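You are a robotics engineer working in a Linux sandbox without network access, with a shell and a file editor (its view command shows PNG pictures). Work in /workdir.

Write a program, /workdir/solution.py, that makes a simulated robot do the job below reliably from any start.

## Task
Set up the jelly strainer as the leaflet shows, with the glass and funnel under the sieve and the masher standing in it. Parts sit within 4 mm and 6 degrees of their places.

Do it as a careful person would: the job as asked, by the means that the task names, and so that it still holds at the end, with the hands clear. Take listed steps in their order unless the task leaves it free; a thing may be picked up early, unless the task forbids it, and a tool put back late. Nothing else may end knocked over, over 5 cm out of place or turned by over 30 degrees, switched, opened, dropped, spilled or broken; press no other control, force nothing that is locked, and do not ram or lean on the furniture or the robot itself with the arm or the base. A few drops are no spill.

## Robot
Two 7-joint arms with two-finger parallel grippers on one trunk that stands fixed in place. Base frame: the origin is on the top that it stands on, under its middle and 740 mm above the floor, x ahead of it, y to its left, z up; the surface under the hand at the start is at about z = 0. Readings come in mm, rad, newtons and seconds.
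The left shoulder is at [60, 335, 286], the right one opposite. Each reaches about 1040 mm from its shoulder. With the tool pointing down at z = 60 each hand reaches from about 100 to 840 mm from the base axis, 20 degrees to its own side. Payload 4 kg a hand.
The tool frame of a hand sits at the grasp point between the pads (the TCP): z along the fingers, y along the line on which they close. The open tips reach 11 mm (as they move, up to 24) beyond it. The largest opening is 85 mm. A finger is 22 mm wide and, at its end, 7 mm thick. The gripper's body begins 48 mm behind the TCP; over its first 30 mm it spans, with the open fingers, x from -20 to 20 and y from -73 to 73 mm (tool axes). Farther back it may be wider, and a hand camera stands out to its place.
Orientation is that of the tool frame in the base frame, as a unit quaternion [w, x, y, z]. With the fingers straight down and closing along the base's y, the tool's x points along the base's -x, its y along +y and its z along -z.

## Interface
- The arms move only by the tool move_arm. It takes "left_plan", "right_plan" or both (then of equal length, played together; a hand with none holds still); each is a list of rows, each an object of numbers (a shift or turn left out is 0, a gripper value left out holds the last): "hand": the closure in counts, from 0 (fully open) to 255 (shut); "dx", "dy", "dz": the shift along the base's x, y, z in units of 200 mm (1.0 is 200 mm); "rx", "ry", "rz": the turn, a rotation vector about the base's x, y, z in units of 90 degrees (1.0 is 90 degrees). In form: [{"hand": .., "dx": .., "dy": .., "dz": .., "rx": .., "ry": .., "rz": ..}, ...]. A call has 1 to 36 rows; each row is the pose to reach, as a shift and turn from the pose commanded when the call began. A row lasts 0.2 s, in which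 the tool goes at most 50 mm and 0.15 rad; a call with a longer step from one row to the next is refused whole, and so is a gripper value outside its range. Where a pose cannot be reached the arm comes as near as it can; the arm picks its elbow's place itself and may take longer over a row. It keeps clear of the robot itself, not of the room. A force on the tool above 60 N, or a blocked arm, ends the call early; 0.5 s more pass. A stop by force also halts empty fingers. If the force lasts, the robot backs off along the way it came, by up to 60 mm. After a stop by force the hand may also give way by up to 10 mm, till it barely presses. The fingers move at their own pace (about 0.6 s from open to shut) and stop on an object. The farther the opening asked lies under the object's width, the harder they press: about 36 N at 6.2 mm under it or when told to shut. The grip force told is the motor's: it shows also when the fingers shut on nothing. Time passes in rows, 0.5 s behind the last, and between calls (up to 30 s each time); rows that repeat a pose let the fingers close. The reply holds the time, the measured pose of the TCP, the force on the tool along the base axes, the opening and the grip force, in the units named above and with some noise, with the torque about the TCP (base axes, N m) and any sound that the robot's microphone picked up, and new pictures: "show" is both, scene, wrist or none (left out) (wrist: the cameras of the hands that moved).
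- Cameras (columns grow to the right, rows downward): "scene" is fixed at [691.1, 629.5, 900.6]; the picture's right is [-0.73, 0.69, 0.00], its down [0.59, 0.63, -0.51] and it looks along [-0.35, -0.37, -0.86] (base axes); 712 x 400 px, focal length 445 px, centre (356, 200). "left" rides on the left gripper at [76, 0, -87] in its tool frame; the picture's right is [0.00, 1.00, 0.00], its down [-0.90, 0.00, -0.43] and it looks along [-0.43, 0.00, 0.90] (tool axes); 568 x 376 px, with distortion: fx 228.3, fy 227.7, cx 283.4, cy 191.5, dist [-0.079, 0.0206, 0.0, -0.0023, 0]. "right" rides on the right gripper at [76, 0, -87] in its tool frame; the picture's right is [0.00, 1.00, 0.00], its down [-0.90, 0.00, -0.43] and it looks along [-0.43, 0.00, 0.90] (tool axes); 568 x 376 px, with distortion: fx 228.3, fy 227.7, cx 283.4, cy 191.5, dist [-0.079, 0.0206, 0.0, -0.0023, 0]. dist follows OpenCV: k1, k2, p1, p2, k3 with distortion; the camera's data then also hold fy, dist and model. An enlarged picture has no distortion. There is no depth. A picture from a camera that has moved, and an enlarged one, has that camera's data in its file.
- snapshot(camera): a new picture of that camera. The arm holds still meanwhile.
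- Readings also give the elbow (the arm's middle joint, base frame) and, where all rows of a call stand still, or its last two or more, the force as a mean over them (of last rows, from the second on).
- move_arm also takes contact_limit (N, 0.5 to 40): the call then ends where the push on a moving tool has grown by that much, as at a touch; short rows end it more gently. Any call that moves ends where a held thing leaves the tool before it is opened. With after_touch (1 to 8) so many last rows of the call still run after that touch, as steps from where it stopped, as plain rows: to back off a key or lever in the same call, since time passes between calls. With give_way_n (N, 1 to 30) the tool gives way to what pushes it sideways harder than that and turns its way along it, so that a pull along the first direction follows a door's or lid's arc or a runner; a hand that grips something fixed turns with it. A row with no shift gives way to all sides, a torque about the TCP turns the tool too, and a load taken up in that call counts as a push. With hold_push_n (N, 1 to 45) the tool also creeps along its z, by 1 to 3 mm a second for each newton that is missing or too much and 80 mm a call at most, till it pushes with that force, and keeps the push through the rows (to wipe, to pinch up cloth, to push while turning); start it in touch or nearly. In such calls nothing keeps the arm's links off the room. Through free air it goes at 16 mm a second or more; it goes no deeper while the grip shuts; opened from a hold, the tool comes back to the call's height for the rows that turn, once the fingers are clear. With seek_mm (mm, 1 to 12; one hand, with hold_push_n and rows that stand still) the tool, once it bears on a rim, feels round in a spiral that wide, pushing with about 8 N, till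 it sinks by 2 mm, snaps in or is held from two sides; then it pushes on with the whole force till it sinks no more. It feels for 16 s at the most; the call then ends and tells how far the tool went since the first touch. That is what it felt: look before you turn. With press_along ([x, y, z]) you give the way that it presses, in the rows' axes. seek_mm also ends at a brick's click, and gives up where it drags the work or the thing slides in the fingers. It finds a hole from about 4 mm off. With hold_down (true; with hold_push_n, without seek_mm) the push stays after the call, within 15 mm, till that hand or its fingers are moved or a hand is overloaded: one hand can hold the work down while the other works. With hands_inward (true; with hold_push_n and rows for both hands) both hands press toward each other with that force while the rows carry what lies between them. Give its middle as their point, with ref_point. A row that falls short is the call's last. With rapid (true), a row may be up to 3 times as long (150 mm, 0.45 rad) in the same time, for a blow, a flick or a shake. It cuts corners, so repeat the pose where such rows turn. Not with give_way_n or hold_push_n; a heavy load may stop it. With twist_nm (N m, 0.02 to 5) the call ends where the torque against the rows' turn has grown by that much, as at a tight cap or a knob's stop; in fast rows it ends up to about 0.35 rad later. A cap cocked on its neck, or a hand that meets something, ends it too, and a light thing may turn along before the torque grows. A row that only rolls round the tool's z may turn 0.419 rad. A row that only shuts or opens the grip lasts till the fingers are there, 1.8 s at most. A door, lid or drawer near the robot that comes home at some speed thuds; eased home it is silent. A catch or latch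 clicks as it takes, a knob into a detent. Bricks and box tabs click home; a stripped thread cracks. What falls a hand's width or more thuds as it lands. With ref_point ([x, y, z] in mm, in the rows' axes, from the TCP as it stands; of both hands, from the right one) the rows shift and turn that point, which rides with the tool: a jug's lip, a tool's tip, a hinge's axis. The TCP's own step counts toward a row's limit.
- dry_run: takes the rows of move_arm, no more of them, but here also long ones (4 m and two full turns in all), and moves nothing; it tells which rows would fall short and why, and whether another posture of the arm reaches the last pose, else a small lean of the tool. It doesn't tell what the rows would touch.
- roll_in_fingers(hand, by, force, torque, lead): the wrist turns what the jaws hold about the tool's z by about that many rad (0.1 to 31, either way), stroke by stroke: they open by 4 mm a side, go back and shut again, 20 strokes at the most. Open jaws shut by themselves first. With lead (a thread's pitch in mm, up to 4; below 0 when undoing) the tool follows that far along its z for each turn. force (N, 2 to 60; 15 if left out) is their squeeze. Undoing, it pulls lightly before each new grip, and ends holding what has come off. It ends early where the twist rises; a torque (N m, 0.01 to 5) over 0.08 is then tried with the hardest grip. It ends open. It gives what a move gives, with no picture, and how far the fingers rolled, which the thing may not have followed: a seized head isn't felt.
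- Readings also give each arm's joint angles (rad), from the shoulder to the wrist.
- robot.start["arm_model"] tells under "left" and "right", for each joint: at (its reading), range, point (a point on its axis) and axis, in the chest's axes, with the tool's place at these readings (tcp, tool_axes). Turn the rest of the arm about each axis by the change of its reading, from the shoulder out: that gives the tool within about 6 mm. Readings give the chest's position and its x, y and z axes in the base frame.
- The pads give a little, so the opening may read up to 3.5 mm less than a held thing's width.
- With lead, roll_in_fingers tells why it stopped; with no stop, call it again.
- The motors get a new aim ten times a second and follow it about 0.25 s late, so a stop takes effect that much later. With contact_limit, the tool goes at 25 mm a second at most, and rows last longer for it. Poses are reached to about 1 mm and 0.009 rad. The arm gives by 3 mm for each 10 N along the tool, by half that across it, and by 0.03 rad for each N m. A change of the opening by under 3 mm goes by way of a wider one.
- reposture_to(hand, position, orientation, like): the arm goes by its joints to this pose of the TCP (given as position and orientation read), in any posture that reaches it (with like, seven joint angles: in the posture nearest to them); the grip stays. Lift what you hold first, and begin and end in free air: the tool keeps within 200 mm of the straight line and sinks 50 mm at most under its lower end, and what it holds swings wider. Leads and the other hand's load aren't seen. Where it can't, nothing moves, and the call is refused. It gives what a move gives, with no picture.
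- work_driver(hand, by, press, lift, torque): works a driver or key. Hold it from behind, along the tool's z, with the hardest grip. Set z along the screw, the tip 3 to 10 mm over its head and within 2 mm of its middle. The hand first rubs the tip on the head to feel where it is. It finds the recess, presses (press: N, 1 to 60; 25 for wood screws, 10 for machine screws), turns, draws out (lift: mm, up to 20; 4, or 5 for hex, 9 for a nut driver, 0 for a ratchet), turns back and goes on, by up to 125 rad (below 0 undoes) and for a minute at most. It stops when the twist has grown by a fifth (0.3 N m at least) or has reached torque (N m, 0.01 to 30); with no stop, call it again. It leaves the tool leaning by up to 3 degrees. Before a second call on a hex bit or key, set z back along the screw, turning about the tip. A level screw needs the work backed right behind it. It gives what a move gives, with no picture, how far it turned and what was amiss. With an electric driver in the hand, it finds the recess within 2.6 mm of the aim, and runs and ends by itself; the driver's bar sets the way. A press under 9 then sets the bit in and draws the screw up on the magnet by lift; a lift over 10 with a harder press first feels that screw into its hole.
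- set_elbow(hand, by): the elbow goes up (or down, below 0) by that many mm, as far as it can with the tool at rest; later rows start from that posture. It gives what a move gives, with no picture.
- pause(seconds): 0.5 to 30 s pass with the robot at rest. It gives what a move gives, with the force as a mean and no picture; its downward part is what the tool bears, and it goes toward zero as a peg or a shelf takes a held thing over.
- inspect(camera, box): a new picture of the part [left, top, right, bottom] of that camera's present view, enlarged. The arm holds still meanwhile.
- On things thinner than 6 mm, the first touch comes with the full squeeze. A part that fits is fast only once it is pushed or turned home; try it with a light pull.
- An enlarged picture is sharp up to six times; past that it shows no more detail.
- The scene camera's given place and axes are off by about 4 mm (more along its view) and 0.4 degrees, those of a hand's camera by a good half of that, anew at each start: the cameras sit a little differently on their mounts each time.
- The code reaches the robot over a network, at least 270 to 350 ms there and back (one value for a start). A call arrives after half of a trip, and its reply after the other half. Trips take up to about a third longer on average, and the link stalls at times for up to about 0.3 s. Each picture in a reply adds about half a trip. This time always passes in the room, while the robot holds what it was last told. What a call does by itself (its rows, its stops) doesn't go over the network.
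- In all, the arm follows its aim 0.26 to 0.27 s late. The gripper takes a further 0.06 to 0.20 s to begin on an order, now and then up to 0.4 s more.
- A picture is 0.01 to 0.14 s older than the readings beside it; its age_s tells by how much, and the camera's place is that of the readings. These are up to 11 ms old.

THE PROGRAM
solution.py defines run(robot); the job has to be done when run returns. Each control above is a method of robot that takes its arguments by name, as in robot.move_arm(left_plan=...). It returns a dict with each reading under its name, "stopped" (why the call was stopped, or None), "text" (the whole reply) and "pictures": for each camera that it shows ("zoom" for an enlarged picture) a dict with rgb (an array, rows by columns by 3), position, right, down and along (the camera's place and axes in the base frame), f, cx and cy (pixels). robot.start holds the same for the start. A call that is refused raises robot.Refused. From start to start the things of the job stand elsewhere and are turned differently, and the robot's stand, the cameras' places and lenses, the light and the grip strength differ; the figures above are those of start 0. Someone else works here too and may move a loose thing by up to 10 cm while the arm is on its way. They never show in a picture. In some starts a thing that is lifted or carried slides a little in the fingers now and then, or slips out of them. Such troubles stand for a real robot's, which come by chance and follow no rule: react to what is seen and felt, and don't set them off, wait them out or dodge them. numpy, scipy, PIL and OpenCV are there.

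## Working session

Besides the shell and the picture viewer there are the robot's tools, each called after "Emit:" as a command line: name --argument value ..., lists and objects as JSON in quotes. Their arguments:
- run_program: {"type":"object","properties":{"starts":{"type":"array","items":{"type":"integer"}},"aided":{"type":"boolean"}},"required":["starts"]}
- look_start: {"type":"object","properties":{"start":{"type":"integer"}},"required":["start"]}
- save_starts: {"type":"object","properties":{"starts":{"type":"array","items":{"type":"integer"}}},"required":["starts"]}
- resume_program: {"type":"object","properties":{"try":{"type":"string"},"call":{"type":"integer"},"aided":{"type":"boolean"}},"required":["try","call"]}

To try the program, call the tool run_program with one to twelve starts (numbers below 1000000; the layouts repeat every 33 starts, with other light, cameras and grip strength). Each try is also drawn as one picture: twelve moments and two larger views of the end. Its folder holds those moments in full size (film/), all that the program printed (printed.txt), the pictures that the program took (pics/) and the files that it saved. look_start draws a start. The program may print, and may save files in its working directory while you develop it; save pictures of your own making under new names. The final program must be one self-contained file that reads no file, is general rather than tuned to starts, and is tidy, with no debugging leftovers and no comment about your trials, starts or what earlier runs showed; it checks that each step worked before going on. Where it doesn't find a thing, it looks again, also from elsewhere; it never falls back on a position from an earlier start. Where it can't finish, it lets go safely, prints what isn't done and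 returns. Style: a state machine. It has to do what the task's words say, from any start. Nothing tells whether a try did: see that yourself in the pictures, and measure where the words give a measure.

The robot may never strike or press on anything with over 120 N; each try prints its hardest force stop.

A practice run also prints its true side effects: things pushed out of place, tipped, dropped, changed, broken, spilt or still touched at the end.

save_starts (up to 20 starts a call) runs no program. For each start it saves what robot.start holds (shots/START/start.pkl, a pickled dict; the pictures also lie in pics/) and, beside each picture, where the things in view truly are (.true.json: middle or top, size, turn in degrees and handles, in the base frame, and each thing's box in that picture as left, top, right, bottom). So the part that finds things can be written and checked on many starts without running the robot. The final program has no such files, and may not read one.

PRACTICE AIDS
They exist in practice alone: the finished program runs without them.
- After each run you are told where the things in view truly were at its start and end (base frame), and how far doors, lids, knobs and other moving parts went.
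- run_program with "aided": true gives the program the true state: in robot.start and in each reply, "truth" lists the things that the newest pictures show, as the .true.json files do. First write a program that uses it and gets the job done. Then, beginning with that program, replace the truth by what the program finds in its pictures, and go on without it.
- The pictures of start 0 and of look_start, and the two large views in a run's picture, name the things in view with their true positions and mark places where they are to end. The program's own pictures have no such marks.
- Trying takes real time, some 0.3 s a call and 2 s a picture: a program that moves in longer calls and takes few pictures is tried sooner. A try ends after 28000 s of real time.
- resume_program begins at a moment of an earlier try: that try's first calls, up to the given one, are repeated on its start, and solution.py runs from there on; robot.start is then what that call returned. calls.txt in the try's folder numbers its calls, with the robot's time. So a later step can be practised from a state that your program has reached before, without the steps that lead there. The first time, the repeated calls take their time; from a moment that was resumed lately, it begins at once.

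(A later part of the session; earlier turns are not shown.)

```bash
cd /workdir; sed -n 1540,2022p solution.py
```

```text
        hands[:, :3] = -tip_reach(0) * tool_axes(hands)[:, :, 2] + 9 * abs(np.sin(hands[:, 4, None])) * UP
        for arm in self.ready:
            obstacles = self.surroundings(arm, kind, [part])
            for start, stroke, shift, room in self.bench.ways_out(kind, obstacles + arm.chain.column()):
                poses = hands + np.r_[start, 0, 0, 0]
                costs = arm.chain.strain(poses, [0, 40, CARRY_HEIGHT], balls, obstacles + self.bench.solids(kind))
                poses, costs = poses[costs < np.inf], costs[costs < np.inf]
                costs += tilting(poses) - 12 * room + np.max(
                    [arm.chain.strain(poses + share * np.r_[stroke, 0, 0, 0], [0, CARRY_HEIGHT], balls, obstacles)
                     for share in (0.3, 0.65, 1)], axis=0)
                options += [(costs.min(), shift, (arm, pose, stroke)) for pose in cheapest(poses, costs, 1)]
        options.sort(key=lambda option: option[0])
        freeing = (push for _, shift, push in options[:12] if not self.wedged(step, frame(shift) @ part))
        return next(freeing, options[0][2]) if options else None


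def attitudes(pitches):
    """Tool poses at the origin with these pitches, turned every way."""
    return np.array([(0, 0, 0, yaw * DEG, pitch, 0) for yaw, pitch in product(range(0, 360, 20), pitches)])


def tilting(poses):
    return 150 * abs(poses[:, 4]) + 450 * poses[:, 4] ** 2


def cheapest(things, costs, count):
    order = np.argsort(costs)[:count]
    return things[order[np.isfinite(costs[order])]]


# ---------------------------------------------------------------- the job

class State(Enum):
    SURVEY = auto()
    CALIBRATE = auto()
    EXAMINE = auto()
    CHOOSE = auto()
    APPROACH = auto()
    GRASP = auto()
    CARRY = auto()
    INSERT = auto()
    RELEASE = auto()
    CHECK = auto()
    AUDIT = auto()
    LAY_DOWN = auto()
    SHOVE = auto()
    RECOVER = auto()
    PUT_BACK = auto()
    FINISH = auto()
    DONE = auto()


GOOD_MATCH, SURE_MATCH = 0.38, 0.46  # shares of an outline that lie on edges
PATIENCE = 12                        # setbacks in one step


class Job:
    """The state machine. Each state is a method that returns the next state."""

    def __init__(self, robot):
        self.robot, self.bench = robot, Bench()
        self.team = Team(robot, self.bench)
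        self.first_views = [arm.view(arm.lens) for arm in self.team.arms]
        self.team.enlist(self.first_views)
        self.arm = self.team.arms[0]     # the one at work
        self.grip = GRIPS[GLASS][0]      # how it takes the part
        self.plan = None                 # the ways that it has to do so
        self.hold = None                 # the frame that its tool is to have in the part's
        self.origin = None               # where the part was taken from
        self.hitches = 0                 # the setbacks since it was taken
        self.clearing = None             # where it is to be put down, if it cannot go straight to its seat
        self.errands = []                # the step, if any, whose part is in the way and is to be put aside
        self.audited = True              # whether the stand was looked over since a part was last taken
        self.record = defaultdict(list)  # the setbacks in each step

    @property
    def step(self):
        return next((step for step in self.errands + STEPS if step not in self.bench.built), None)

    @property
    def setbacks(self):
        return self.record[self.step]

    @property
    def misses(self):
        return sum(isinstance(setback, Stuck) for setback in self.setbacks)

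    def run(self):
        state = State.SURVEY
        while state is not State.DONE:
            try:
                state = getattr(self, state.name.lower())()
            except (Setback, self.robot.Refused) as setback:
                print(f"{state.name.lower()}: {setback}")
                self.setbacks.append(setback)
                state = {State.PUT_BACK: State.FINISH, State.FINISH: State.DONE}.get(
                    state, State.RECOVER if len(self.setbacks) < PATIENCE else State.PUT_BACK)

    def next_step(self):
        if not self.step:
            return State.FINISH if self.audited else State.AUDIT
        return State.EXAMINE if self.step.kind in self.bench.upset else State.CHOOSE

    # ------------------------------------------------------------ the states

    def survey(self):
        """Looks over the table from both sides and finds the things on it."""
        bench, team = self.bench, self.team
        views = [] if bench.poses else list(self.first_views)
        for arm in sorted(team.free, key=lambda one: one.pose[1] * one.outward):
            aside = 60 * (len(self.setbacks) % 3)
            for pose in ((450, arm.outward * (220 + aside), 400, np.pi, 25 * DEG, 0),
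                         (230 + aside, arm.outward * 130, 380, np.pi, 0, 0), arm.rests[0]):
                with suppress(Setback):
                    team.travel(arm, [np.array(pose, float)], detour=False)
                    views.append(arm.look())
        survey = Survey(views or [arm.look() for arm in team.arms])
        missing = bench.take_stock(survey, [arm.chain.column()[0] for arm in team.arms], self.arm.load)
        if not bench.built:
            team.enlist(self.first_views + views)
        pressing = [kind for kind in missing if kind not in bench.upset or kind is self.step.kind]
        for kind in pressing:
            bench.doubt(kind)
        if pressing:
            raise Lost("not found: " + ", ".join(kind.name for kind in pressing))
        if self.arm.load:
            return State.CARRY
        if not bench.built:
            return State.CALIBRATE
        return self.next_step() if self.audited else State.AUDIT

    def calibrate(self):
        """Finds out how each hand's camera sits on its mount, from three views of the bare foot."""
        poses = self.bench.poses
        for arm in self.team.free:
            if arm.calibrated:
                continue
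            self.arm, views, guesses = arm, [], []
            self.team.park(self.team.other(arm), [poses[FOOT]])
            for before_camera in ((0, 0, 310), (60, -15, 205), (-60, -15, 205)):
                if self.team.face(arm, poses[FOOT][:3, 3] + 30 * UP, before_camera, [view.yaw for view in views]):
                    views.append(arm.look(place(poses[FOOT], FOOT.hull(14))))
                    guesses.append(self.locate(FOOT, views[-1], (10, 10, 5, 0, 0, 0.03 if guesses else 0.6)))
                    poses[FOOT] = upright(*np.mean(guesses, axis=0)[:2, 3], 0, yaw_of(guesses[-1]))
            if len(views) > 1:
                mount, foot, miss = calibrate(views, arm.mount, guesses)
                if miss > 0.7:
                    raise Lost("the views of the foot do not agree")
                arm.mount, arm.calibrated, poses[FOOT] = mount, True, foot
        return self.next_step()

    def examine(self):
        """Looks from two sides at a part that may have fallen or may sit askew."""
        bench, step, kind = self.bench, self.step, self.step.kind
        guess = bench.next_part(kind)
        around = place(guess, kind.middle) + ring(max(kind.radius, 0.6 * kind.height) + 20, 0)
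        lengthwise = [yaw_of(ground_under(kind, guess)) + turn for turn in (0, np.pi) if toppled(guess)]
        views = list(islice(self.views_of(np.r_[place(guess, kind.hull(15)), around], 260, 12 * DEG, lengthwise), 2))
        part = self.accept(kind, fit_fallen(views, kind, guess, bench.fixtures()))
        if not bench.sits_right(step, part):
            return State.CHOOSE
        bench.tick_off(step, part)
        return self.next_step()

    def choose(self):
        """Chooses the arm and the grip for the next part, or what has to make room for it."""
        bench, step, due = self.bench, self.step, not self.errands
        part = bench.next_part(step.kind)
        self.plan = self.team.assign(step, part, self.arm, due)
        if due:
            in_the_way = bench.loose_near(step, place(bench.poses[FOOT], np.linspace(0 * UP, HOOP_SEAT, 9)), 70)
            in_the_way += [] if self.plan else bench.loose_near(step, place(part, step.kind.skin), 45)
            self.errands = [other for other in in_the_way if len(self.record[other]) < 3][:1]
            if self.errands:
                return self.next_step()
        if self.plan:
            return State.APPROACH
        if step.kind in bench.upset and self.team.wedged(step, part):
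            return State.SHOVE
        bench.doubt(step.kind)
        raise Lost(f"the {step.kind.name} seems to be out of reach")

    def approach(self):
        """Brings the hand over the part, and measures it from there."""
        step, team, part = self.step, self.team, self.bench.poses[self.step.kind]
        tools, seat = self.plan.tools, self.plan.seat
        self.arm, self.grip, self.clearing = self.plan.arm, self.plan.grip, None if seat.depth else seat
        team.tried[self.arm, step].append([tool_pose(tool) for tool in tools])
        team.park(team.other(self.arm), [part, seat.pose])
        goals = [self.over(part, tool, 30) for tool in tools]
        cramped = self.arm.chain.strain(np.array(goals), [-8], hand_balls(FULL_OPENING), team.obstacles(self.arm))
        if toppled(part) or np.isinf(cramped[0]):
            self.arm.set_opening(self.grip.opening)
        chosen = team.travel(self.arm, goals, goals[0][2] - tools[0][2, 3])
        self.hold = np.linalg.inv(part) @ tools[chosen]
        self.arm.rest()
        if abs(yaw_of(np.linalg.inv(part) @ self.sight_part(7))) > 20 * DEG:
            self.bench.upset.setdefault(step.kind, [])
            raise Setback(f"the {step.kind.name} is turned otherwise than it seemed")
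        return State.GRASP

    def grasp(self):
        """Lowers the open fingers round the part, shuts them and lifts it free."""
        arm, step = self.arm, self.step
        part = self.bench.poses[step.kind]
        start, height = self.over(part, part @ self.hold, 6), (part @ self.hold)[2, 3]
        arm.glide([raised(start, 20), start], opening=self.grip.opening)
        arm.settle(start)
        arm.shift((0, 0, height - start[2]), pace=5, contact_limit=4)
        if arm.pose[2] > height + 4:
            raise Lost(f"the fingers touched something on their way round the {step.kind.name}")
        self.origin = self.sight_part(2)
        arm.settle(tool_pose(self.origin @ self.hold))
        arm.set_opening(0)
        self.audited, self.hitches = False, 0
        self.expect_hold()
        arm.load, arm.held = step.kind, np.linalg.inv(arm.tool) @ self.bench.poses.pop(step.kind)
        arm.shift(step.lift(self.origin) * UP, pace=10)
        self.expect_hold()
        return State.CARRY

    def carry(self):
        """Brings the part over its seat, or over the clearing."""
        self.bring(self.clearing or self.bench.seat(self.step))
        return State.LAY_DOWN if self.clearing else State.INSERT

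    def insert(self):
        """Measures the part in the fingers and the stand under it, and lowers it until it bears."""
        self.sight_load(self.side_views() if self.misses % 3 else [])
        self.sight_stand()
        self.lower(self.bench.seat(self.step), 2.5)
        return State.RELEASE

    def release(self):
        """Lets go and draws the hand up."""
        self.let_go(0)
        return State.CHECK

    def check(self):
        """Measures where the part has come to sit."""
        step, bench = self.step, self.bench
        part = self.sight_seated(step, self.arm.look(place(bench.seat(step).pose, step.kind.hull(10))), SURE_MATCH)
        if part is None or not bench.sits_right(step, part):
            bench.reopen(step)
            raise Lost(f"the {step.kind.name} does not seem to sit right")
        bench.tick_off(step, part)
        return self.next_step()

    def audit(self):
        """Looks at the stand from the sides until each part fitted so far, or what it bears, is seen to sit right."""
        bench, unseen = self.bench, list(self.bench.built)
        top = max(step.seat[2] + step.kind.height for step in unseen)
        for view in self.views_of(place(bench.poses[FOOT], np.r_[ring(92, 0), ring(75, top)]), 320, -18 * DEG):
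            with suppress(Lost):
                self.accept(FOOT, best_of(self.fit_stand(view, 3, whole) for whole in (True, False)))
                unseen = [step for step in unseen if self.sight_seated(step, view, GOOD_MATCH) is None]
                self.audited = True
            if not unseen:
                return self.next_step()
        if not self.audited:
            raise Lost("the stand is not in sight")
        bearers = {step.bearer for step in bench.built if step not in unseen}
        unseen = [step for step in unseen if step.kind not in bearers]
        if not unseen:
            return self.next_step()
        for step in unseen:
            bench.reopen(step)
        raise Lost("no longer seen in place: " + ", ".join(step.kind.name for step in unseen))

    def lay_down(self):
        """Puts the part down in the clearing."""
        self.set_down(self.clearing, 45)
        self.bench.upset.setdefault(self.step.kind, [])
        raise Lost(f"the {self.step.kind.name} had to be put down for now")

    def shove(self):
        """Pushes a part that no grip can reach to where it has more room."""
        kind, team = self.step.kind, self.team
        push = team.shove(self.step)
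        if not push:
            self.bench.doubt(kind)
            raise Lost(f"the {kind.name} is out of reach")
        self.arm, start, stroke = push
        team.park(team.other(self.arm), [self.bench.poses[kind]])
        self.arm.set_opening(1)
        team.travel(self.arm, [raised(start, CARRY_HEIGHT)], CARRY_HEIGHT)
        if not self.arm.glide([start], pace=5, contact_limit=4):
            self.arm.shift(stroke, pace=5, contact_limit=6)
            self.arm.shift(-8 * unit(stroke), pace=5)
        self.arm.shift(CARRY_HEIGHT * UP, pace=20)
        self.audited = False
        raise Lost(f"the {kind.name} had to be pushed to where it can be gripped")

    def recover(self):
        """Backs off after a setback and decides where to go on."""
        arm, step, lost = self.arm, self.step, isinstance(self.setbacks[-1], Lost)
        if arm.load and self.holds():
            arm.shift((0, 0, np.clip(420 - arm.pose[2], 0, 40)), pace=10)
            self.hitches += 1
            if self.hitches % 4 == 0:
                seats = (seat for seat in self.team.spare_seats(step.kind) if len(self.hovers(seat)))
                self.clearing = next(seats, self.clearing)
            return State.SURVEY if lost else State.CARRY
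        if arm.load:
            self.bench.upset[step.kind] = [self.bench.seat(step).pose, self.origin]
            arm.load, lost = None, True
        self.back_off()
        self.errands = []
        return State.EXAMINE if self.next_step() is State.EXAMINE and not lost else State.SURVEY

    def put_back(self):
        """Sets down a part that cannot be fitted, where it came from."""
        if self.arm.load and self.holds():
            seat = own_seat(self.arm.load, self.origin, self.step.lift(self.origin))
            self.bring(seat)
            self.set_down(seat, 0)
        self.back_off()
        return State.FINISH

    def finish(self):
        """Draws the hands clear, and tells what is not done."""
        undone = [step.kind.name for step in STEPS if step not in self.bench.built]
        print("Not in place: " + ", ".join(undone) if undone else "The strainer is set up.")
        self.team.park(self.arm, [self.bench.poses.get(FOOT, frame())])
        return State.DONE

    # ------------------------------------------------------------ moves within the states

    def over(self, part, tool, clear):
        """The tool's pose, raised until the finger tips are clear of the part's top."""
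        top = place(part, self.step.kind.skin)[:, 2].max()
        return raised(tool_pose(tool), max(top + clear + tip_reach(self.grip.opening) - tool[2, 3], 0))

    def hovers(self, seat):
        """The best poses of the tool that have the held part over the seat."""
        arm, balls = self.arm, hand_balls(self.grip.opening)
        poses, costs = self.team.hovers(arm, arm.pose[None], seat, arm.held, balls, self.team.obstacles(arm))
        return cheapest(poses, costs[0], 8)

    def bring(self, seat):
        arm, team = self.arm, self.team
        team.park(team.other(arm), [arm.tool, seat.pose])
        team.travel(arm, self.hovers(seat), seat.depth + HOVER)
        arm.rest()

    def set_down(self, seat, back):
        with suppress(Stuck):
            self.sight_load()
        self.lower(seat, 25)
        self.let_go(back)

    def lower(self, seat, within):
        """Lowers the part until it bears, which has to be within so much of the seat.

        A short part that lands on a rim is felt in; one that keeps landing there is aimed a little aside.
        """
        arm = self.arm
        poses = seat.puttings(arm.tool, arm.held)
        if not len(poses):
            raise Setback(f"the {seat.kind.name} has turned too far in the fingers")
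        seated = poses[abs(wrap(poses[:, 3:] - arm.pose[3:])).sum(1).argmin()]
        entry = raised(seated, seat.depth + 3)
        if self.misses > 1:
            entry[:3] += PLAY * heading(self.misses * 135 * DEG)
        if not arm.glide([raised(entry, max(arm.pose[2] - entry[2] - 4, 3)), entry], pace=5, contact_limit=5):
            arm.settle(entry)
            arm.shift((0, 0, -seat.depth - 5), pace=4, contact_limit=10)
            on_rim = seat.depth and arm.pose[2] > seated[2] + within and self.holds()
            if on_rim and seat.kind is not LEG and arm.feel_down() > 1.5:
                arm.shift((0, 0, seated[2] - arm.pose[2] - 2), pace=4, contact_limit=10)
        self.expect_hold()
        if arm.pose[2] > seated[2] + within:
            raise Stuck(f"the {seat.kind.name} stopped {arm.pose[2] - seated[2]:.0f} mm short of its seat")

    def let_go(self, back):
        """Opens the fingers, and draws them back by so much along themselves and then up."""
        arm, step = self.arm, self.step
        part = self.bench.poses[step.kind] = arm.tool @ arm.held
        arm.set_opening(self.grip.opening)
        arm.load, drawn = None, arm.aim @ frame(-back * UP)
        arm.glide([tool_pose(drawn), self.over(part, drawn, 20)], pace=20)
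        arm.set_opening(FULL_OPENING)

    def back_off(self):
        arm = self.arm
        arm.set_opening(max(arm.opening, self.grip.opening))
        arm.shift((0, 0, np.clip(280 - arm.pose[2], 0, 80)), pace=20)
        arm.set_opening(FULL_OPENING)

    # ------------------------------------------------------------ looking and feeling

    def holds(self):
        least, most = self.grip.widths
        return least < self.arm.opening < most

    def expect_hold(self):
        if not self.holds():
            raise Lost(f"the fingers, {self.arm.opening:.0f} mm apart, do not hold the {self.step.kind.name}")

    def views_of(self, points, distance, pitch, shunned=()):
        """Enlarged views of the points, one after the other from different sides."""
        team, middle, shunned = self.team, frame(points.mean(0)), list(shunned)
        for self.arm in sorted(team.free, key=lambda arm: abs(gap(middle, frame(arm.chain.shoulder)) - 380)):
            team.park(team.other(self.arm), [middle])
            for aside in (50, -50):
                with suppress(Setback):
                    if team.face(self.arm, middle[:3, 3], (aside, -30, distance), shunned, pitch):
                        shunned.append(self.arm.pose[3])
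                        yield self.arm.look(points)

    def accept(self, kind, fit):
        if fit.match < GOOD_MATCH:
            self.bench.doubt(kind)
            raise Lost(f"the {kind.name} is not where it was")
        self.bench.poses[kind] = fit.pose
        return fit.pose

    def locate(self, kind, view, spread, others=()):
        """Measures a thing near where it was last seen."""
        guess = self.bench.poses[kind]
        pivot = frame(place(guess, kind.middle)) if toppled(guess) else guess
        return self.accept(kind, fit_outline([view], kind.pieces, guess, spread, pivot, others))

    def sight_part(self, spread):
        """Measures the part that is to be taken."""
        kind = self.step.kind
        guess = self.bench.poses[kind]
        view = self.arm.look(place(guess, kind.hull(2 * spread + 6)))
        lean = 0.01 * (kind is LEG and not toppled(guess))
        turn = spread / max(kind.height, kind.radius) if toppled(guess) else spread * kind.period / 24
        return self.locate(kind, view, (spread, spread, 0, lean, lean, turn), self.bench.fixtures())

    def sight_load(self, side_views=()):
        """Measures how the part sits in the fingers."""
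        arm = self.arm
        self.expect_hold()
        guess = arm.tool @ arm.held
        hull = place(guess, arm.load.hull(10))
        fit = fit_held([arm.look(np.r_[hull, hull - 20 * UP]), *side_views], arm.load, guess)
        if fit.match < GOOD_MATCH:
            raise Stuck(f"the {arm.load.name} cannot be made out in the fingers")
        arm.held = np.linalg.inv(arm.tool) @ fit.pose

    def side_views(self):
        """The other hand's view of the held part along the pads' axis, lined up on the stand; if it gets one."""
        arm, team, foot = self.arm, self.team, self.bench.poses[FOOT]
        helper, views = team.other(arm), []
        points = np.r_[place(arm.tool @ arm.held, arm.load.hull(15)), place(foot, FOOT.hull(5))]
        with suppress(Setback):
            shunned = arm.pose[3] + np.array([0, np.pi])
            if helper in team.ready and team.face(helper, points.mean(0), (0, -30, 330), shunned, -18 * DEG):
                view = helper.look(points)
                stand = self.fit_stand(view, 3, whole=True)
                view.camera = frame((foot - stand.pose)[:3, 3]) @ view.camera
                views += [view] if stand.match > GOOD_MATCH else []
        team.park(helper, [arm.tool, foot])
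        return views

    def fit_stand(self, view, spread, whole):
        """The fit of the whole stand, or of what its parts leave in sight of the foot."""
        arm, foot, built = self.arm, self.bench.poses[FOOT], self.bench.built_pieces()
        hiding = ([] if whole else [(built, foot)]) + ([(arm.load.pieces, arm.tool @ arm.held)] if arm.load else [])
        pieces = FOOT.pieces + (built if whole else [])
        return fit_outline([view], pieces, foot, (spread, spread, 0, 0, 0, spread / 100), others=hiding)

    def sight_stand(self):
        """Measures the stand under the held part, unless that hides it."""
        step, foot = self.step, self.bench.poses[FOOT]
        view = self.arm.look(place(foot, np.r_[FOOT.hull(5), ring(75, step.seat[2] + step.depth)]))
        fit = self.fit_stand(view, 2, whole=step.kind is not LEG)
        if fit.points > 40:
            self.accept(FOOT, fit)

    def sight_seated(self, step, view, bar):
        """The pose of a step's part, if the view shows it at its seat; or None."""
        spread = (2, 2, 2, 0.02, 0.02, 0.02 * bool(step.kind.period))
        fit = fit_outline([view], step.kind.pieces, self.bench.seat(step).pose, spread,
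                          others=self.bench.fixtures(but=step))
        return fit.pose if fit.match > bar and self.bench.sits_right(step, fit.pose, 6) else None


def run(robot):
    Job(robot).run()
```

Emit:
run_program --starts '[254,255,256,257,258,259,260,261,262,263,264,265]'

```text
start 254: the program ran to its end; ended at 459 s after 216 calls; force stops 0; side effects: none; picture: runs/048_start254/film.png
truly, at the start (base frame, mm): strainer foot middle [233.0, -41.0, 24.0], turned -87.0 degrees; strainer leg middle [326.0, 199.0, 107.0], turned -56.0 degrees; strainer leg middle [354.0, 157.0, 107.0], turned -56.0 degrees; strainer leg middle [382.0, 116.0, 107.0], turned -56.0 degrees; jelly glass middle [437.0, -79.0, 39.0], turned -50.0 degrees; jam funnel middle [41.0, 221.0, 23.0], turned 176.0 degrees; sieve hoop middle [239.0, -227.0, 8.0], turned -95.0 degrees; cone sieve middle [199.0, -462.0, 42.0], turned 96.0 degrees; wooden masher middle [393.0, -378.0, 61.0], turned -61.0 degrees; leaflet middle [651.0, -18.0, 133.0], turned -76.0 degrees; leg block middle [354.0, 157.0, 19.0], turned -56.0 degrees; windfall quince middle [603.0, -476.0, 42.0], turned -90.0 degrees; windfall quince middle [521.0, -561.0, 42.0], turned 10.0 degrees
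truly, at the end (base frame, mm): strainer foot middle [233.0, -41.0, 24.0], turned -87.0 degrees; strainer leg middle [201.0, -104.0, 112.0], turned -57.0 degrees; strainer leg middle [195.0, 18.0, 112.0], turned -57.0 degrees; strainer leg middle [303.0, -38.0, 112.0], turned -42.0 degrees; jelly glass middle [234.0, -42.0, 52.0], turned -50.0 degrees; jam funnel middle [233.0, -41.0, 100.0], turned 145.0 degrees; sieve hoop middle [246.0, -41.0, 199.0], turned -88.0 degrees; cone sieve middle [233.0, -42.0, 180.0], turned 80.0 degrees; wooden masher middle [235.0, -41.0, 203.0], turned -61.0 degrees; leg block middle [354.0, 157.0, 19.0], turned -56.0 degrees
The strainer is set up.

start 255: the program ran to its end; ended at 457 s after 231 calls; force stops 0; side effects: none; picture: runs/048_start255/film.png
truly, at the start (base frame, mm): strainer foot middle [376.0, 2.0, 24.0], turned -85.0 degrees; strainer leg middle [263.0, 245.0, 107.0], turned -80.0 degrees; strainer leg middle [271.0, 196.0, 107.0], turned -80.0 degrees; strainer leg middle [280.0, 146.0, 107.0], turned -80.0 degrees; jelly glass middle [149.0, 70.0, 39.0], turned 119.0 degrees; jam funnel middle [34.0, 200.0, 23.0], turned 11.0 degrees; sieve hoop middle [133.0, -135.0, 8.0], turned 7.0 degrees; cone sieve middle [303.0, -324.0, 42.0], turned -45.0 degrees; wooden masher middle [367.0, -145.0, 61.0], turned -149.0 degrees; leaflet middle [623.0, -102.0, 133.0], turned -94.0 degrees; leg block middle [271.0, 196.0, 19.0], turned -80.0 degrees; windfall quince middle [603.0, -426.0, 42.0], turned -90.0 degrees; windfall quince middle [521.0, -511.0, 42.0], turned 10.0 degrees
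truly, at the end (base frame, mm): strainer foot middle [376.0, 2.0, 24.0], turned -85.0 degrees; strainer leg middle [346.0, -61.0, 112.0], turned -81.0 degrees; strainer leg middle [335.0, 59.0, 112.0], turned -80.0 degrees; strainer leg middle [445.0, 8.0, 112.0], turned -80.0 degrees; jelly glass middle [375.0, 2.0, 52.0], turned 119.0 degrees; jam funnel middle [374.0, 3.0, 100.0], turned -19.0 degrees; sieve hoop middle [368.0, 13.0, 199.0], turned 35.0 degrees; cone sieve middle [376.0, 3.0, 180.0], turned -44.0 degrees; wooden masher middle [375.0, 3.0, 203.0], turned -149.0 degrees; leg block middle [271.0, 196.0, 19.0], turned -81.0 degrees
The strainer is set up.

start 256: the program ran to its end; ended at 437 s after 214 calls; force stops 0; side effects: none; picture: runs/048_start256/film.png
truly, at the start (base frame, mm): strainer foot middle [330.0, 306.0, 24.0], turned -136.0 degrees; strainer leg middle [647.0, 402.0, 107.0], turned -143.0 degrees; strainer leg middle [607.0, 372.0, 107.0], turned -143.0 degrees; strainer leg middle [568.0, 342.0, 107.0], turned -143.0 degrees; jelly glass middle [347.0, 493.0, 39.0], turned 150.0 degrees; jam funnel middle [454.0, 541.0, 23.0], turned 89.0 degrees; sieve hoop middle [261.0, 119.0, 8.0], turned 43.0 degrees; cone sieve middle [194.0, -74.0, 42.0], turned -63.0 degrees; wooden masher middle [179.0, 233.0, 61.0], turned -131.0 degrees; leaflet middle [597.0, -45.0, 133.0], turned -132.0 degrees; leg block middle [607.0, 372.0, 19.0], turned -143.0 degrees; windfall quince middle [338.0, -303.0, 42.0], turned -135.0 degrees
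truly, at the end (base frame, mm): strainer foot middle [330.0, 306.0, 24.0], turned -136.0 degrees; strainer leg middle [349.0, 373.0, 112.0], turned -143.0 degrees; strainer leg middle [378.0, 256.0, 112.0], turned -143.0 degrees; jelly glass middle [330.0, 306.0, 52.0], turned 150.0 degrees; jam funnel middle [330.0, 306.0, 100.0], turned 89.0 degrees; sieve hoop middle [334.0, 318.0, 199.0], turned -16.0 degrees; cone sieve middle [330.0, 306.0, 180.0], turned -62.0 degrees; wooden masher middle [329.0, 305.0, 203.0], turned -131.0 degrees; windfall quince middle [338.0, -303.0, 42.0], turned -135.0 degrees; windfall quince middle [219.0, -305.0, 42.0], turned -35.0 degrees; windfall quince middle [295.0, -405.0, 37.0], turned -85.0 degrees
The strainer is set up.

start 257: the program ran to its end; ended at 427 s after 223 calls; force stops 0; side effects: none; picture: runs/048_start257/film.png
truly, at the start (base frame, mm): strainer foot middle [207.0, 19.0, 24.0], turned -97.0 degrees; strainer leg middle [374.0, 214.0, 107.0], turned -62.0 degrees; strainer leg middle [398.0, 170.0, 107.0], turned -62.0 degrees; strainer leg middle [422.0, 126.0, 107.0], turned -62.0 degrees; jelly glass middle [379.0, 23.0, 39.0], turned 117.0 degrees; jam funnel middle [192.0, 242.0, 23.0], turned 49.0 degrees; sieve hoop middle [246.0, -190.0, 8.0], turned -93.0 degrees; cone sieve middle [250.0, -405.0, 42.0], turned -91.0 degrees; wooden masher middle [395.0, -134.0, 61.0], turned -116.0 degrees; leg block middle [398.0, 170.0, 19.0], turned -62.0 degrees; leaflet middle [629.0, -24.0, 133.0], turned -103.0 degrees; windfall quince middle [603.0, -426.0, 42.0], turned -90.0 degrees; windfall quince middle [521.0, -511.0, 42.0], turned 10.0 degrees
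truly, at the end (base frame, mm): strainer foot middle [207.0, 19.0, 24.0], turned -97.0 degrees; strainer leg middle [165.0, -38.0, 112.0], turned -62.0 degrees; strainer leg middle [179.0, 83.0, 112.0], turned -62.0 degrees; strainer leg middle [276.0, 11.0, 112.0], turned -47.0 degrees; jelly glass middle [206.0, 18.0, 52.0], turned 103.0 degrees; jam funnel middle [207.0, 17.0, 100.0], turned 49.0 degrees; sieve hoop middle [220.0, 17.0, 199.0], turned -97.0 degrees; cone sieve middle [208.0, 17.0, 180.0], turned -92.0 degrees; wooden masher middle [206.0, 19.0, 203.0], turned -116.0 degrees; leg block middle [398.0, 170.0, 19.0], turned -62.0 degrees
The strainer is set up.

start 258: the program ran to its end; ended at 454 s after 230 calls; force stops 0; side effects: none; picture: runs/048_start258/film.png
truly, at the start (base frame, mm): strainer foot middle [196.0, 60.0, 24.0], turned 2.0 degrees; strainer leg middle [430.0, 272.0, 107.0], turned -121.0 degrees; strainer leg middle [404.0, 230.0, 107.0], turned -121.0 degrees; strainer leg middle [377.0, 187.0, 107.0], turned -121.0 degrees; jelly glass middle [359.0, 37.0, 39.0], turned 63.0 degrees; jam funnel middle [199.0, 240.0, 23.0], turned -3.0 degrees; sieve hoop middle [205.0, -180.0, 8.0], turned 23.0 degrees; cone sieve middle [188.0, -359.0, 42.0], turned 89.0 degrees; wooden masher middle [342.0, -146.0, 61.0], turned -178.0 degrees; leg block middle [404.0, 230.0, 19.0], turned -121.0 degrees; leaflet middle [646.0, -23.0, 133.0], turned -84.0 degrees; windfall quince middle [603.0, -426.0, 42.0], turned -90.0 degrees; windfall quince middle [521.0, -511.0, 42.0], turned 10.0 degrees; stewing pan middle [580.0, 505.0, 46.0], turned 75.0 degrees; windfall quince middle [645.0, -528.0,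 37.0], turned -40.0 degrees
truly, at the end (base frame, mm): strainer foot middle [196.0, 60.0, 24.0], turned 2.0 degrees; strainer leg middle [136.0, 23.0, 112.0], turned -122.0 degrees; strainer leg middle [194.0, 130.0, 112.0], turned -122.0 degrees; strainer leg middle [258.0, 27.0, 112.0], turned -121.0 degrees; jelly glass middle [196.0, 59.0, 52.0], turned 65.0 degrees; jam funnel middle [195.0, 61.0, 100.0], turned -3.0 degrees; sieve hoop middle [184.0, 53.0, 199.0], turned 122.0 degrees; cone sieve middle [195.0, 59.0, 180.0], turned 90.0 degrees; wooden masher middle [195.0, 60.0, 203.0], turned -178.0 degrees
The strainer is set up.

start 259: the program ran to its end; ended at 871 s after 377 calls; force stops 0; side effects: none; picture: runs/048_start259/film.png
truly, at the start (base frame, mm): strainer foot middle [416.0, 111.0, 24.0], turned -55.0 degrees; strainer leg middle [646.0, 295.0, 107.0], turned -121.0 degrees; strainer leg middle [620.0, 252.0, 107.0], turned -121.0 degrees; strainer leg middle [594.0, 209.0, 107.0], turned -121.0 degrees; jelly glass middle [297.0, 429.0, 39.0], turned -45.0 degrees; jam funnel middle [538.0, 601.0, 23.0], turned -149.0 degrees; sieve hoop middle [162.0, 217.0, 8.0], turned -52.0 degrees; cone sieve middle [311.0, -85.0, 42.0], turned 19.0 degrees; wooden masher middle [341.0, 295.0, 61.0], turned 24.0 degrees; leg block middle [620.0, 252.0, 19.0], turned -121.0 degrees; leaflet middle [691.0, 78.0, 133.0], turned -134.0 degrees; windfall quince middle [337.0, -303.0, 42.0], turned -135.0 degrees; windfall quince middle [219.0, -305.0, 42.0], turned -35.0 degrees
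truly, at the end (base frame, mm): strainer foot middle [416.0, 111.0, 24.0], turned -55.0 degrees; strainer leg middle [421.0, 41.0, 112.0], turned -126.0 degrees; strainer leg middle [353.0, 141.0, 112.0], turned -128.0 degrees; strainer leg middle [474.0, 151.0, 112.0], turned -128.0 degrees; jelly glass middle [416.0, 111.0, 52.0], turned -43.0 degrees; jam funnel middle [416.0, 110.0, 100.0], turned 44.0 degrees; sieve hoop middle [427.0, 118.0, 199.0], turned -56.0 degrees; cone sieve middle [417.0, 110.0, 180.0], turned 18.0 degrees; wooden masher middle [416.0, 110.0, 203.0], turned 24.0 degrees; windfall quince middle [337.0, -303.0, 42.0], turned -135.0 degrees; windfall quince middle [219.0, -305.0, 42.0], turned -35.0 degrees; windfall quince middle [295.0, -405.0, 37.0], turned -85.0 degrees
carry: stopped in row 12 (left hand): the held thing left the tool; the commanded pose is now the measured one
carry: stopped in row 8 (left hand): the held thing left the tool; the commanded pose is now the measured one
carry: stopped in row 8 (left hand): the held thing left the tool; the commanded pose is now the measured one
lay_down: the funnel had to be put down for now
The strainer is set up.

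start 260: the program ran to its end; ended at 425 s after 213 calls; force stops 0; side effects: none; picture: runs/048_start260/film.png
truly, at the start (base frame, mm): strainer foot middle [295.0, 9.0, 24.0], turned 8.0 degrees; strainer leg middle [367.0, 259.0, 107.0], turned -103.0 degrees; strainer leg middle [355.0, 211.0, 107.0], turned -103.0 degrees; strainer leg middle [344.0, 162.0, 107.0], turned -103.0 degrees; jelly glass middle [95.0, 50.0, 39.0], turned -174.0 degrees; jam funnel middle [202.0, 255.0, 23.0], turned -117.0 degrees; sieve hoop middle [197.0, -207.0, 8.0], turned 102.0 degrees; cone sieve middle [433.0, -303.0, 42.0], turned 109.0 degrees; wooden masher middle [350.0, -147.0, 61.0], turned -155.0 degrees; leg block middle [355.0, 211.0, 19.0], turned -103.0 degrees; leaflet middle [596.0, 41.0, 133.0], turned -71.0 degrees; windfall quince middle [603.0, -426.0, 42.0], turned -90.0 degrees; windfall quince middle [521.0, -511.0, 42.0], turned 10.0 degrees; stewing pan middle [580.0, 505.0, 46.0], turned 75.0 degrees; windfall quince middle [645.0, -528.0, 37.0], turned -40.0 degrees
truly, at the end (base frame, mm): strainer foot middle [295.0, 9.0, 24.0], turned 8.0 degrees; strainer leg middle [239.0, -34.0, 112.0], turned -104.0 degrees; strainer leg middle [285.0, 78.0, 112.0], turned -103.0 degrees; strainer leg middle [360.0, -17.0, 112.0], turned -103.0 degrees; jelly glass middle [295.0, 9.0, 52.0], turned -174.0 degrees; jam funnel middle [294.0, 9.0, 100.0], turned -117.0 degrees; sieve hoop middle [285.0, 1.0, 199.0], turned 128.0 degrees; cone sieve middle [295.0, 8.0, 180.0], turned 109.0 degrees; wooden masher middle [295.0, 9.0, 203.0], turned -155.0 degrees; leg block middle [355.0, 211.0, 19.0], turned -103.0 degrees
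The strainer is set up.

start 261: the program ran to its end; ended at 458 s after 215 calls; force stops 0; side effects: none; picture: runs/048_start261/film.png
truly, at the start (base frame, mm): strainer foot middle [242.0, -8.0, 24.0], turned -89.0 degrees; strainer leg middle [368.0, 268.0, 107.0], turned -101.0 degrees; strainer leg middle [359.0, 218.0, 107.0], turned -101.0 degrees; strainer leg middle [350.0, 169.0, 107.0], turned -101.0 degrees; jelly glass middle [245.0, 153.0, 39.0], turned -52.0 degrees; jam funnel middle [8.0, 188.0, 23.0], turned 154.0 degrees; sieve hoop middle [208.0, -197.0, 8.0], turned -85.0 degrees; cone sieve middle [368.0, -382.0, 42.0], turned 165.0 degrees; wooden masher middle [395.0, -203.0, 61.0], turned -125.0 degrees; leg block middle [359.0, 218.0, 19.0], turned -101.0 degrees; leaflet middle [587.0, -53.0, 133.0], turned -96.0 degrees; windfall quince middle [603.0, -426.0, 42.0], turned -90.0 degrees; stewing pan middle [580.0, 505.0, 46.0], turned 75.0 degrees; windfall quince middle [521.0, -511.0, 42.0], turned 10.0 degrees
truly, at the end (base frame, mm): strainer foot middle [242.0, -8.0, 24.0], turned -89.0 degrees; strainer leg middle [208.0, -69.0, 112.0], turned -101.0 degrees; strainer leg middle [206.0, 52.0, 112.0], turned -101.0 degrees; strainer leg middle [312.0, -7.0, 112.0], turned -106.0 degrees; jelly glass middle [242.0, -8.0, 52.0], turned -52.0 degrees; jam funnel middle [243.0, -8.0, 100.0], turned 155.0 degrees; sieve hoop middle [256.0, -8.0, 199.0], turned -89.0 degrees; cone sieve middle [242.0, -8.0, 180.0], turned 165.0 degrees; wooden masher middle [243.0, -9.0, 203.0], turned -125.0 degrees; leg block middle [359.0, 218.0, 19.0], turned -101.0 degrees
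The strainer is set up.

start 262: the program ran to its end; ended at 475 s after 232 calls; force stops 0; side effects: none; picture: runs/048_start262/film.png
truly, at the start (base frame, mm): strainer foot middle [311.0, 336.0, 24.0], turned 34.0 degrees; strainer leg middle [690.0, 302.0, 107.0], turned -156.0 degrees; strainer leg middle [645.0, 281.0, 107.0], turned -156.0 degrees; strainer leg middle [599.0, 261.0, 107.0], turned -156.0 degrees; jelly glass middle [403.0, 201.0, 39.0], turned -126.0 degrees; jam funnel middle [511.0, 474.0, 23.0], turned -133.0 degrees; sieve hoop middle [140.0, 95.0, 8.0], turned -139.0 degrees; cone sieve middle [264.0, -14.0, 42.0], turned 51.0 degrees; wooden masher middle [444.0, 43.0, 61.0], turned 144.0 degrees; leaflet middle [680.0, -5.0, 133.0], turned -134.0 degrees; leg block middle [645.0, 281.0, 19.0], turned -156.0 degrees; windfall quince middle [338.0, -303.0, 42.0], turned -135.0 degrees; windfall quince middle [219.0, -305.0, 42.0], turned -35.0 degrees
truly, at the end (base frame, mm): strainer foot middle [311.0, 336.0, 24.0], turned 34.0 degrees; strainer leg middle [280.0, 273.0, 112.0], turned -157.0 degrees; strainer leg middle [272.0, 394.0, 112.0], turned -156.0 degrees; strainer leg middle [381.0, 340.0, 112.0], turned -156.0 degrees; jelly glass middle [311.0, 335.0, 52.0], turned -126.0 degrees; jam funnel middle [312.0, 336.0, 100.0], turned -133.0 degrees; sieve hoop middle [324.0, 337.0, 199.0], turned -87.0 degrees; cone sieve middle [311.0, 336.0, 180.0], turned 51.0 degrees; wooden masher middle [312.0, 337.0, 203.0], turned 142.0 degrees; windfall quince middle [338.0, -303.0, 42.0], turned -135.0 degrees; windfall quince middle [219.0, -305.0, 42.0], turned -35.0 degrees; windfall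 quince middle [295.0, -405.0, 37.0], turned -85.0 degrees
The strainer is set up.

start 263: the program ran to its end; ended at 427 s after 220 calls; force stops 0; side effects: none; picture: runs/048_start263/film.png
truly, at the start (base frame, mm): strainer foot middle [258.0, 2.0, 24.0], turned -89.0 degrees; strainer leg middle [337.0, 237.0, 107.0], turned -61.0 degrees; strainer leg middle [361.0, 193.0, 107.0], turned -61.0 degrees; strainer leg middle [385.0, 149.0, 107.0], turned -61.0 degrees; jelly glass middle [71.0, 91.0, 39.0], turned 164.0 degrees; jam funnel middle [210.0, 309.0, 23.0], turned 21.0 degrees; sieve hoop middle [264.0, -188.0, 8.0], turned -90.0 degrees; cone sieve middle [214.0, -378.0, 42.0], turned 130.0 degrees; wooden masher middle [399.0, -254.0, 61.0], turned 18.0 degrees; leg block middle [361.0, 193.0, 19.0], turned -61.0 degrees; leaflet middle [573.0, -30.0, 133.0], turned -98.0 degrees; windfall quince middle [603.0, -426.0, 42.0], turned -90.0 degrees
truly, at the end (base frame, mm): strainer foot middle [258.0, 2.0, 24.0], turned -89.0 degrees; strainer leg middle [224.0, -59.0, 112.0], turned -66.0 degrees; strainer leg middle [222.0, 62.0, 112.0], turned -67.0 degrees; strainer leg middle [328.0, 3.0, 112.0], turned -37.0 degrees; jelly glass middle [258.0, 2.0, 52.0], turned 148.0 degrees; jam funnel middle [258.0, 2.0, 100.0], turned 20.0 degrees; sieve hoop middle [272.0, 2.0, 199.0], turned -89.0 degrees; cone sieve middle [259.0, 1.0, 180.0], turned 130.0 degrees; wooden masher middle [258.0, 1.0, 203.0], turned 13.0 degrees; leg block middle [361.0, 193.0, 19.0], turned -61.0 degrees
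The strainer is set up.

start 264: the program ran to its end; ended at 515 s after 246 calls; force stops 0; side effects: none; picture: runs/048_start264/film.png
truly, at the start (base frame, mm): strainer foot middle [431.0, 186.0, 24.0], turned -53.0 degrees; strainer leg middle [564.0, 478.0, 107.0], turned -113.0 degrees; strainer leg middle [545.0, 432.0, 107.0], turned -113.0 degrees; strainer leg middle [525.0, 386.0, 107.0], turned -113.0 degrees; jelly glass middle [272.0, 352.0, 39.0], turned -116.0 degrees; jam funnel middle [668.0, 369.0, 23.0], turned -51.0 degrees; sieve hoop middle [150.0, 158.0, 8.0], turned 90.0 degrees; cone sieve middle [214.0, -55.0, 42.0], turned 36.0 degrees; wooden masher middle [353.0, 5.0, 61.0], turned -89.0 degrees; leg block middle [545.0, 432.0, 19.0], turned -113.0 degrees; leaflet middle [632.0, -67.0, 133.0], turned -143.0 degrees; windfall quince middle [337.0, -303.0, 42.0], turned -135.0 degrees; windfall quince middle [219.0, -305.0, 42.0], turned -35.0 degrees
truly, at the end (base frame, mm): strainer foot middle [431.0, 186.0, 24.0], turned -53.0 degrees; strainer leg middle [440.0, 116.0, 112.0], turned -111.0 degrees; strainer leg middle [367.0, 213.0, 112.0], turned -112.0 degrees; strainer leg middle [487.0, 228.0, 112.0], turned -112.0 degrees; jelly glass middle [431.0, 186.0, 52.0], turned -131.0 degrees; jam funnel middle [433.0, 186.0, 100.0], turned -54.0 degrees; sieve hoop middle [420.0, 191.0, 199.0], turned 67.0 degrees; cone sieve middle [431.0, 185.0, 180.0], turned 36.0 degrees; wooden masher middle [432.0, 184.0, 203.0], turned -83.0 degrees; windfall quince middle [337.0, -303.0, 42.0], turned -135.0 degrees; windfall quince middle [219.0, -305.0, 42.0], turned -35.0 degrees; windfall quince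 middle [295.0, -405.0, 37.0], turned -85.0 degrees
insert: the masher stopped 3 mm short of its seat
insert: the masher stopped 6 mm short of its seat
The strainer is set up.

start 265: the program ran to its end; ended at 469 s after 219 calls; force stops 0; side effects: none; picture: runs/048_start265/film.png
truly, at the start (base frame, mm): strainer foot middle [363.0, 84.0, 24.0], turned 88.0 degrees; strainer leg middle [313.0, 320.0, 107.0], turned -91.0 degrees; strainer leg middle [312.0, 270.0, 107.0], turned -91.0 degrees; strainer leg middle [311.0, 220.0, 107.0], turned -91.0 degrees; jelly glass middle [428.0, 304.0, 39.0], turned 148.0 degrees; jam funnel middle [200.0, 315.0, 23.0], turned 19.0 degrees; sieve hoop middle [164.0, -120.0, 8.0], turned -3.0 degrees; cone sieve middle [382.0, -205.0, 42.0], turned -101.0 degrees; wooden masher middle [94.0, 79.0, 61.0], turned 52.0 degrees; stewing pan middle [580.0, 605.0, 46.0], turned 75.0 degrees; leg block middle [312.0, 270.0, 19.0], turned -91.0 degrees; leaflet middle [635.0, 137.0, 133.0], turned -91.0 degrees
truly, at the end (base frame, mm): strainer foot middle [363.0, 84.0, 24.0], turned 88.0 degrees; strainer leg middle [293.0, 87.0, 112.0], turned -91.0 degrees; strainer leg middle [401.0, 143.0, 112.0], turned -91.0 degrees; strainer leg middle [396.0, 22.0, 112.0], turned -91.0 degrees; jelly glass middle [363.0, 85.0, 52.0], turned 148.0 degrees; jam funnel middle [364.0, 86.0, 100.0], turned 18.0 degrees; sieve hoop middle [370.0, 95.0, 199.0], turned -32.0 degrees; cone sieve middle [364.0, 84.0, 180.0], turned -101.0 degrees; wooden masher middle [363.0, 85.0, 203.0], turned 52.0 degrees; windfall quince middle [521.0, -411.0, 42.0], turned 10.0 degrees; leg block middle [312.0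, 270.0, 19.0], turned -91.0 degrees
The strainer is set up.
```

View /workdir/runs/048_start256/film.png

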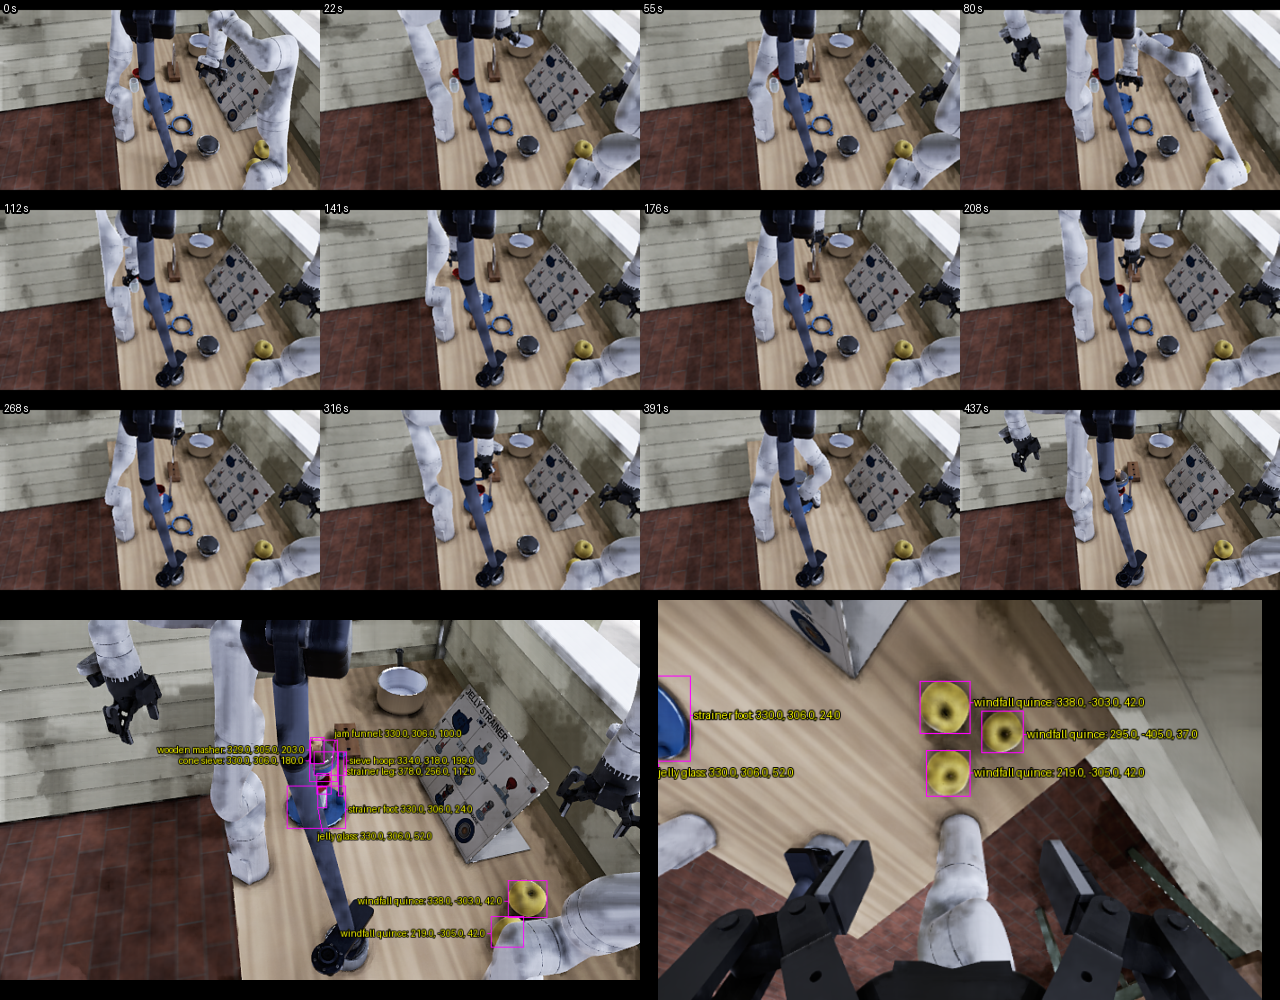

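View /workdir/runs/048_start259/film.png

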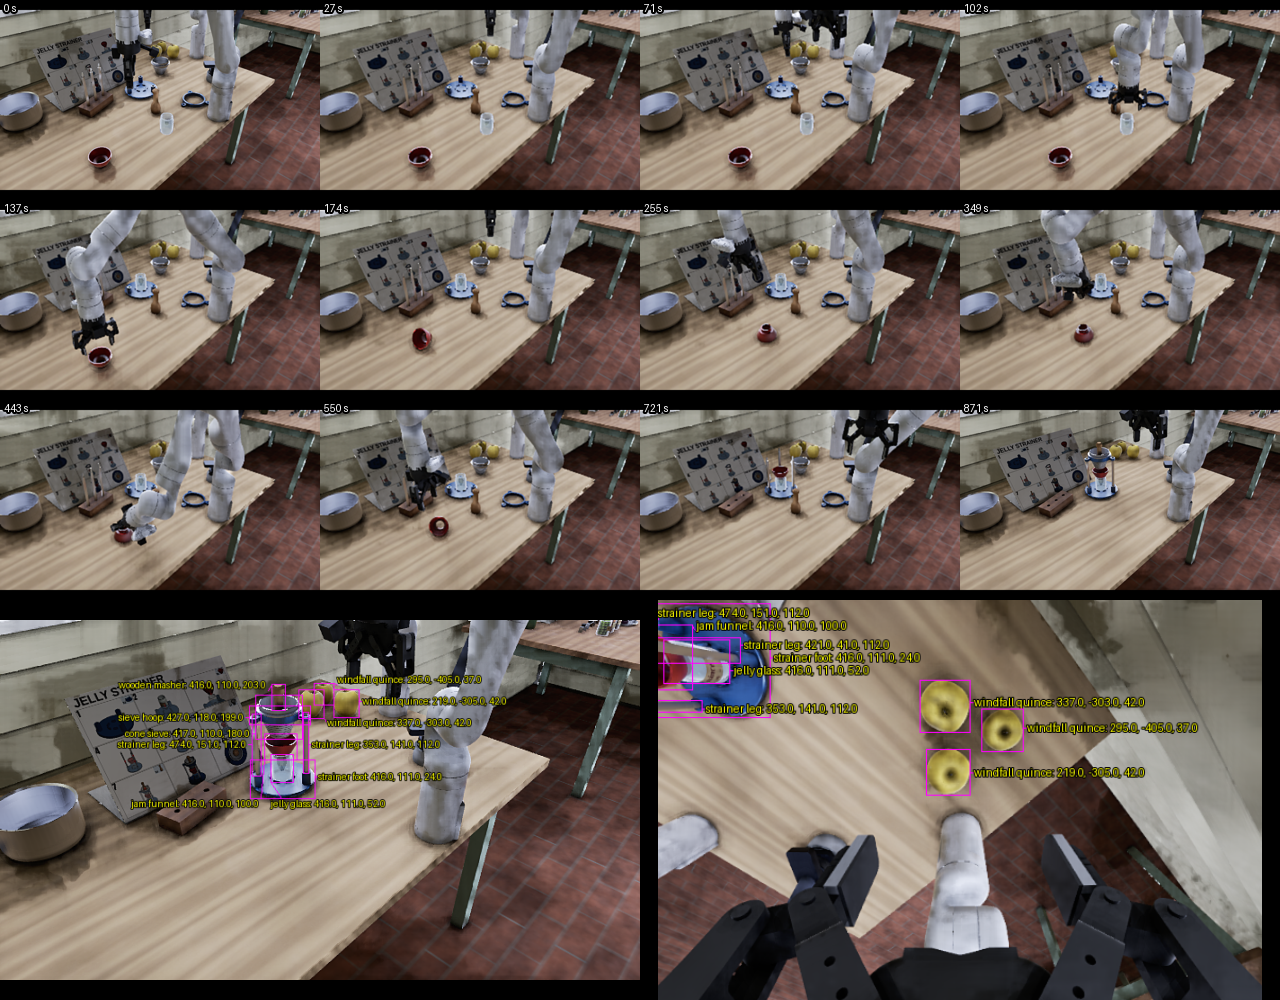

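```bash
cd /workdir; cp solution.py dev/bak4/solution_final_run048.py; tail -60 runs/048_start264/calls.txt | cut -c1-220; ls runs/048_start256 runs/048_start256/film
```

```text
187 358.3 s move_arm
188 359.7 s move_arm
189 362.0 s move_arm
190 362.3 s inspect
191 367.7 s move_arm
192 374.0 s move_arm
193 376.5 s set_elbow
194 377.8 s pause
195 378.2 s inspect
196 379.6 s move_arm
197 382.2 s move_arm
198 382.5 s inspect
199 384.3 s move_arm
200 385.9 s move_arm
201 389.2 s move_arm
202 390.7 s pause
203 390.9 s inspect
204 392.1 s inspect
205 394.2 s move_arm
206 400.0 s move_arm
207 417.4 s move_arm
208 419.5 s move_arm
209 422.5 s move_arm
210 423.9 s pause
211 428.0 s move_arm
212 429.3 s pause
213 429.6 s inspect
214 433.9 s move_arm
215 434.3 s inspect
216 436.0 s inspect
217 438.3 s move_arm
218 439.6 s move_arm
219 440.8 s move_arm
220 442.0 s move_arm
221 447.4 s move_arm
222 464.9 s move_arm
223 466.9 s move_arm
224 469.8 s move_arm
225 471.1 s pause
226 475.1 s move_arm
227 476.4 s pause
228 476.8 s inspect
229 481.0 s move_arm
230 481.3 s inspect
231 482.9 s inspect
232 485.1 s move_arm
233 486.3 s move_arm
234 491.7 s move_arm
235 493.7 s move_arm
236 495.1 s move_arm
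237 496.8 s move_arm
238 497.1 s inspect
239 499.6 s move_arm
240 500.9 s pause
241 501.2 s inspect
242 508.1 s move_arm
243 509.4 s pause
244 509.7 s inspect
245 513.5 s move_arm
246 514.6 s set_elbow
runs/048_start256:
calls.txt
film
film.png
pics
printed.txt
solution.py

runs/048_start256/film:
00_0s.png
01_22s.png
02_55s.png
03_80s.png
04_112s.png
05_141s.png
06_176s.png
07_208s.png
08_268s.png
09_316s.png
10_391s.png
11_437s.png
```

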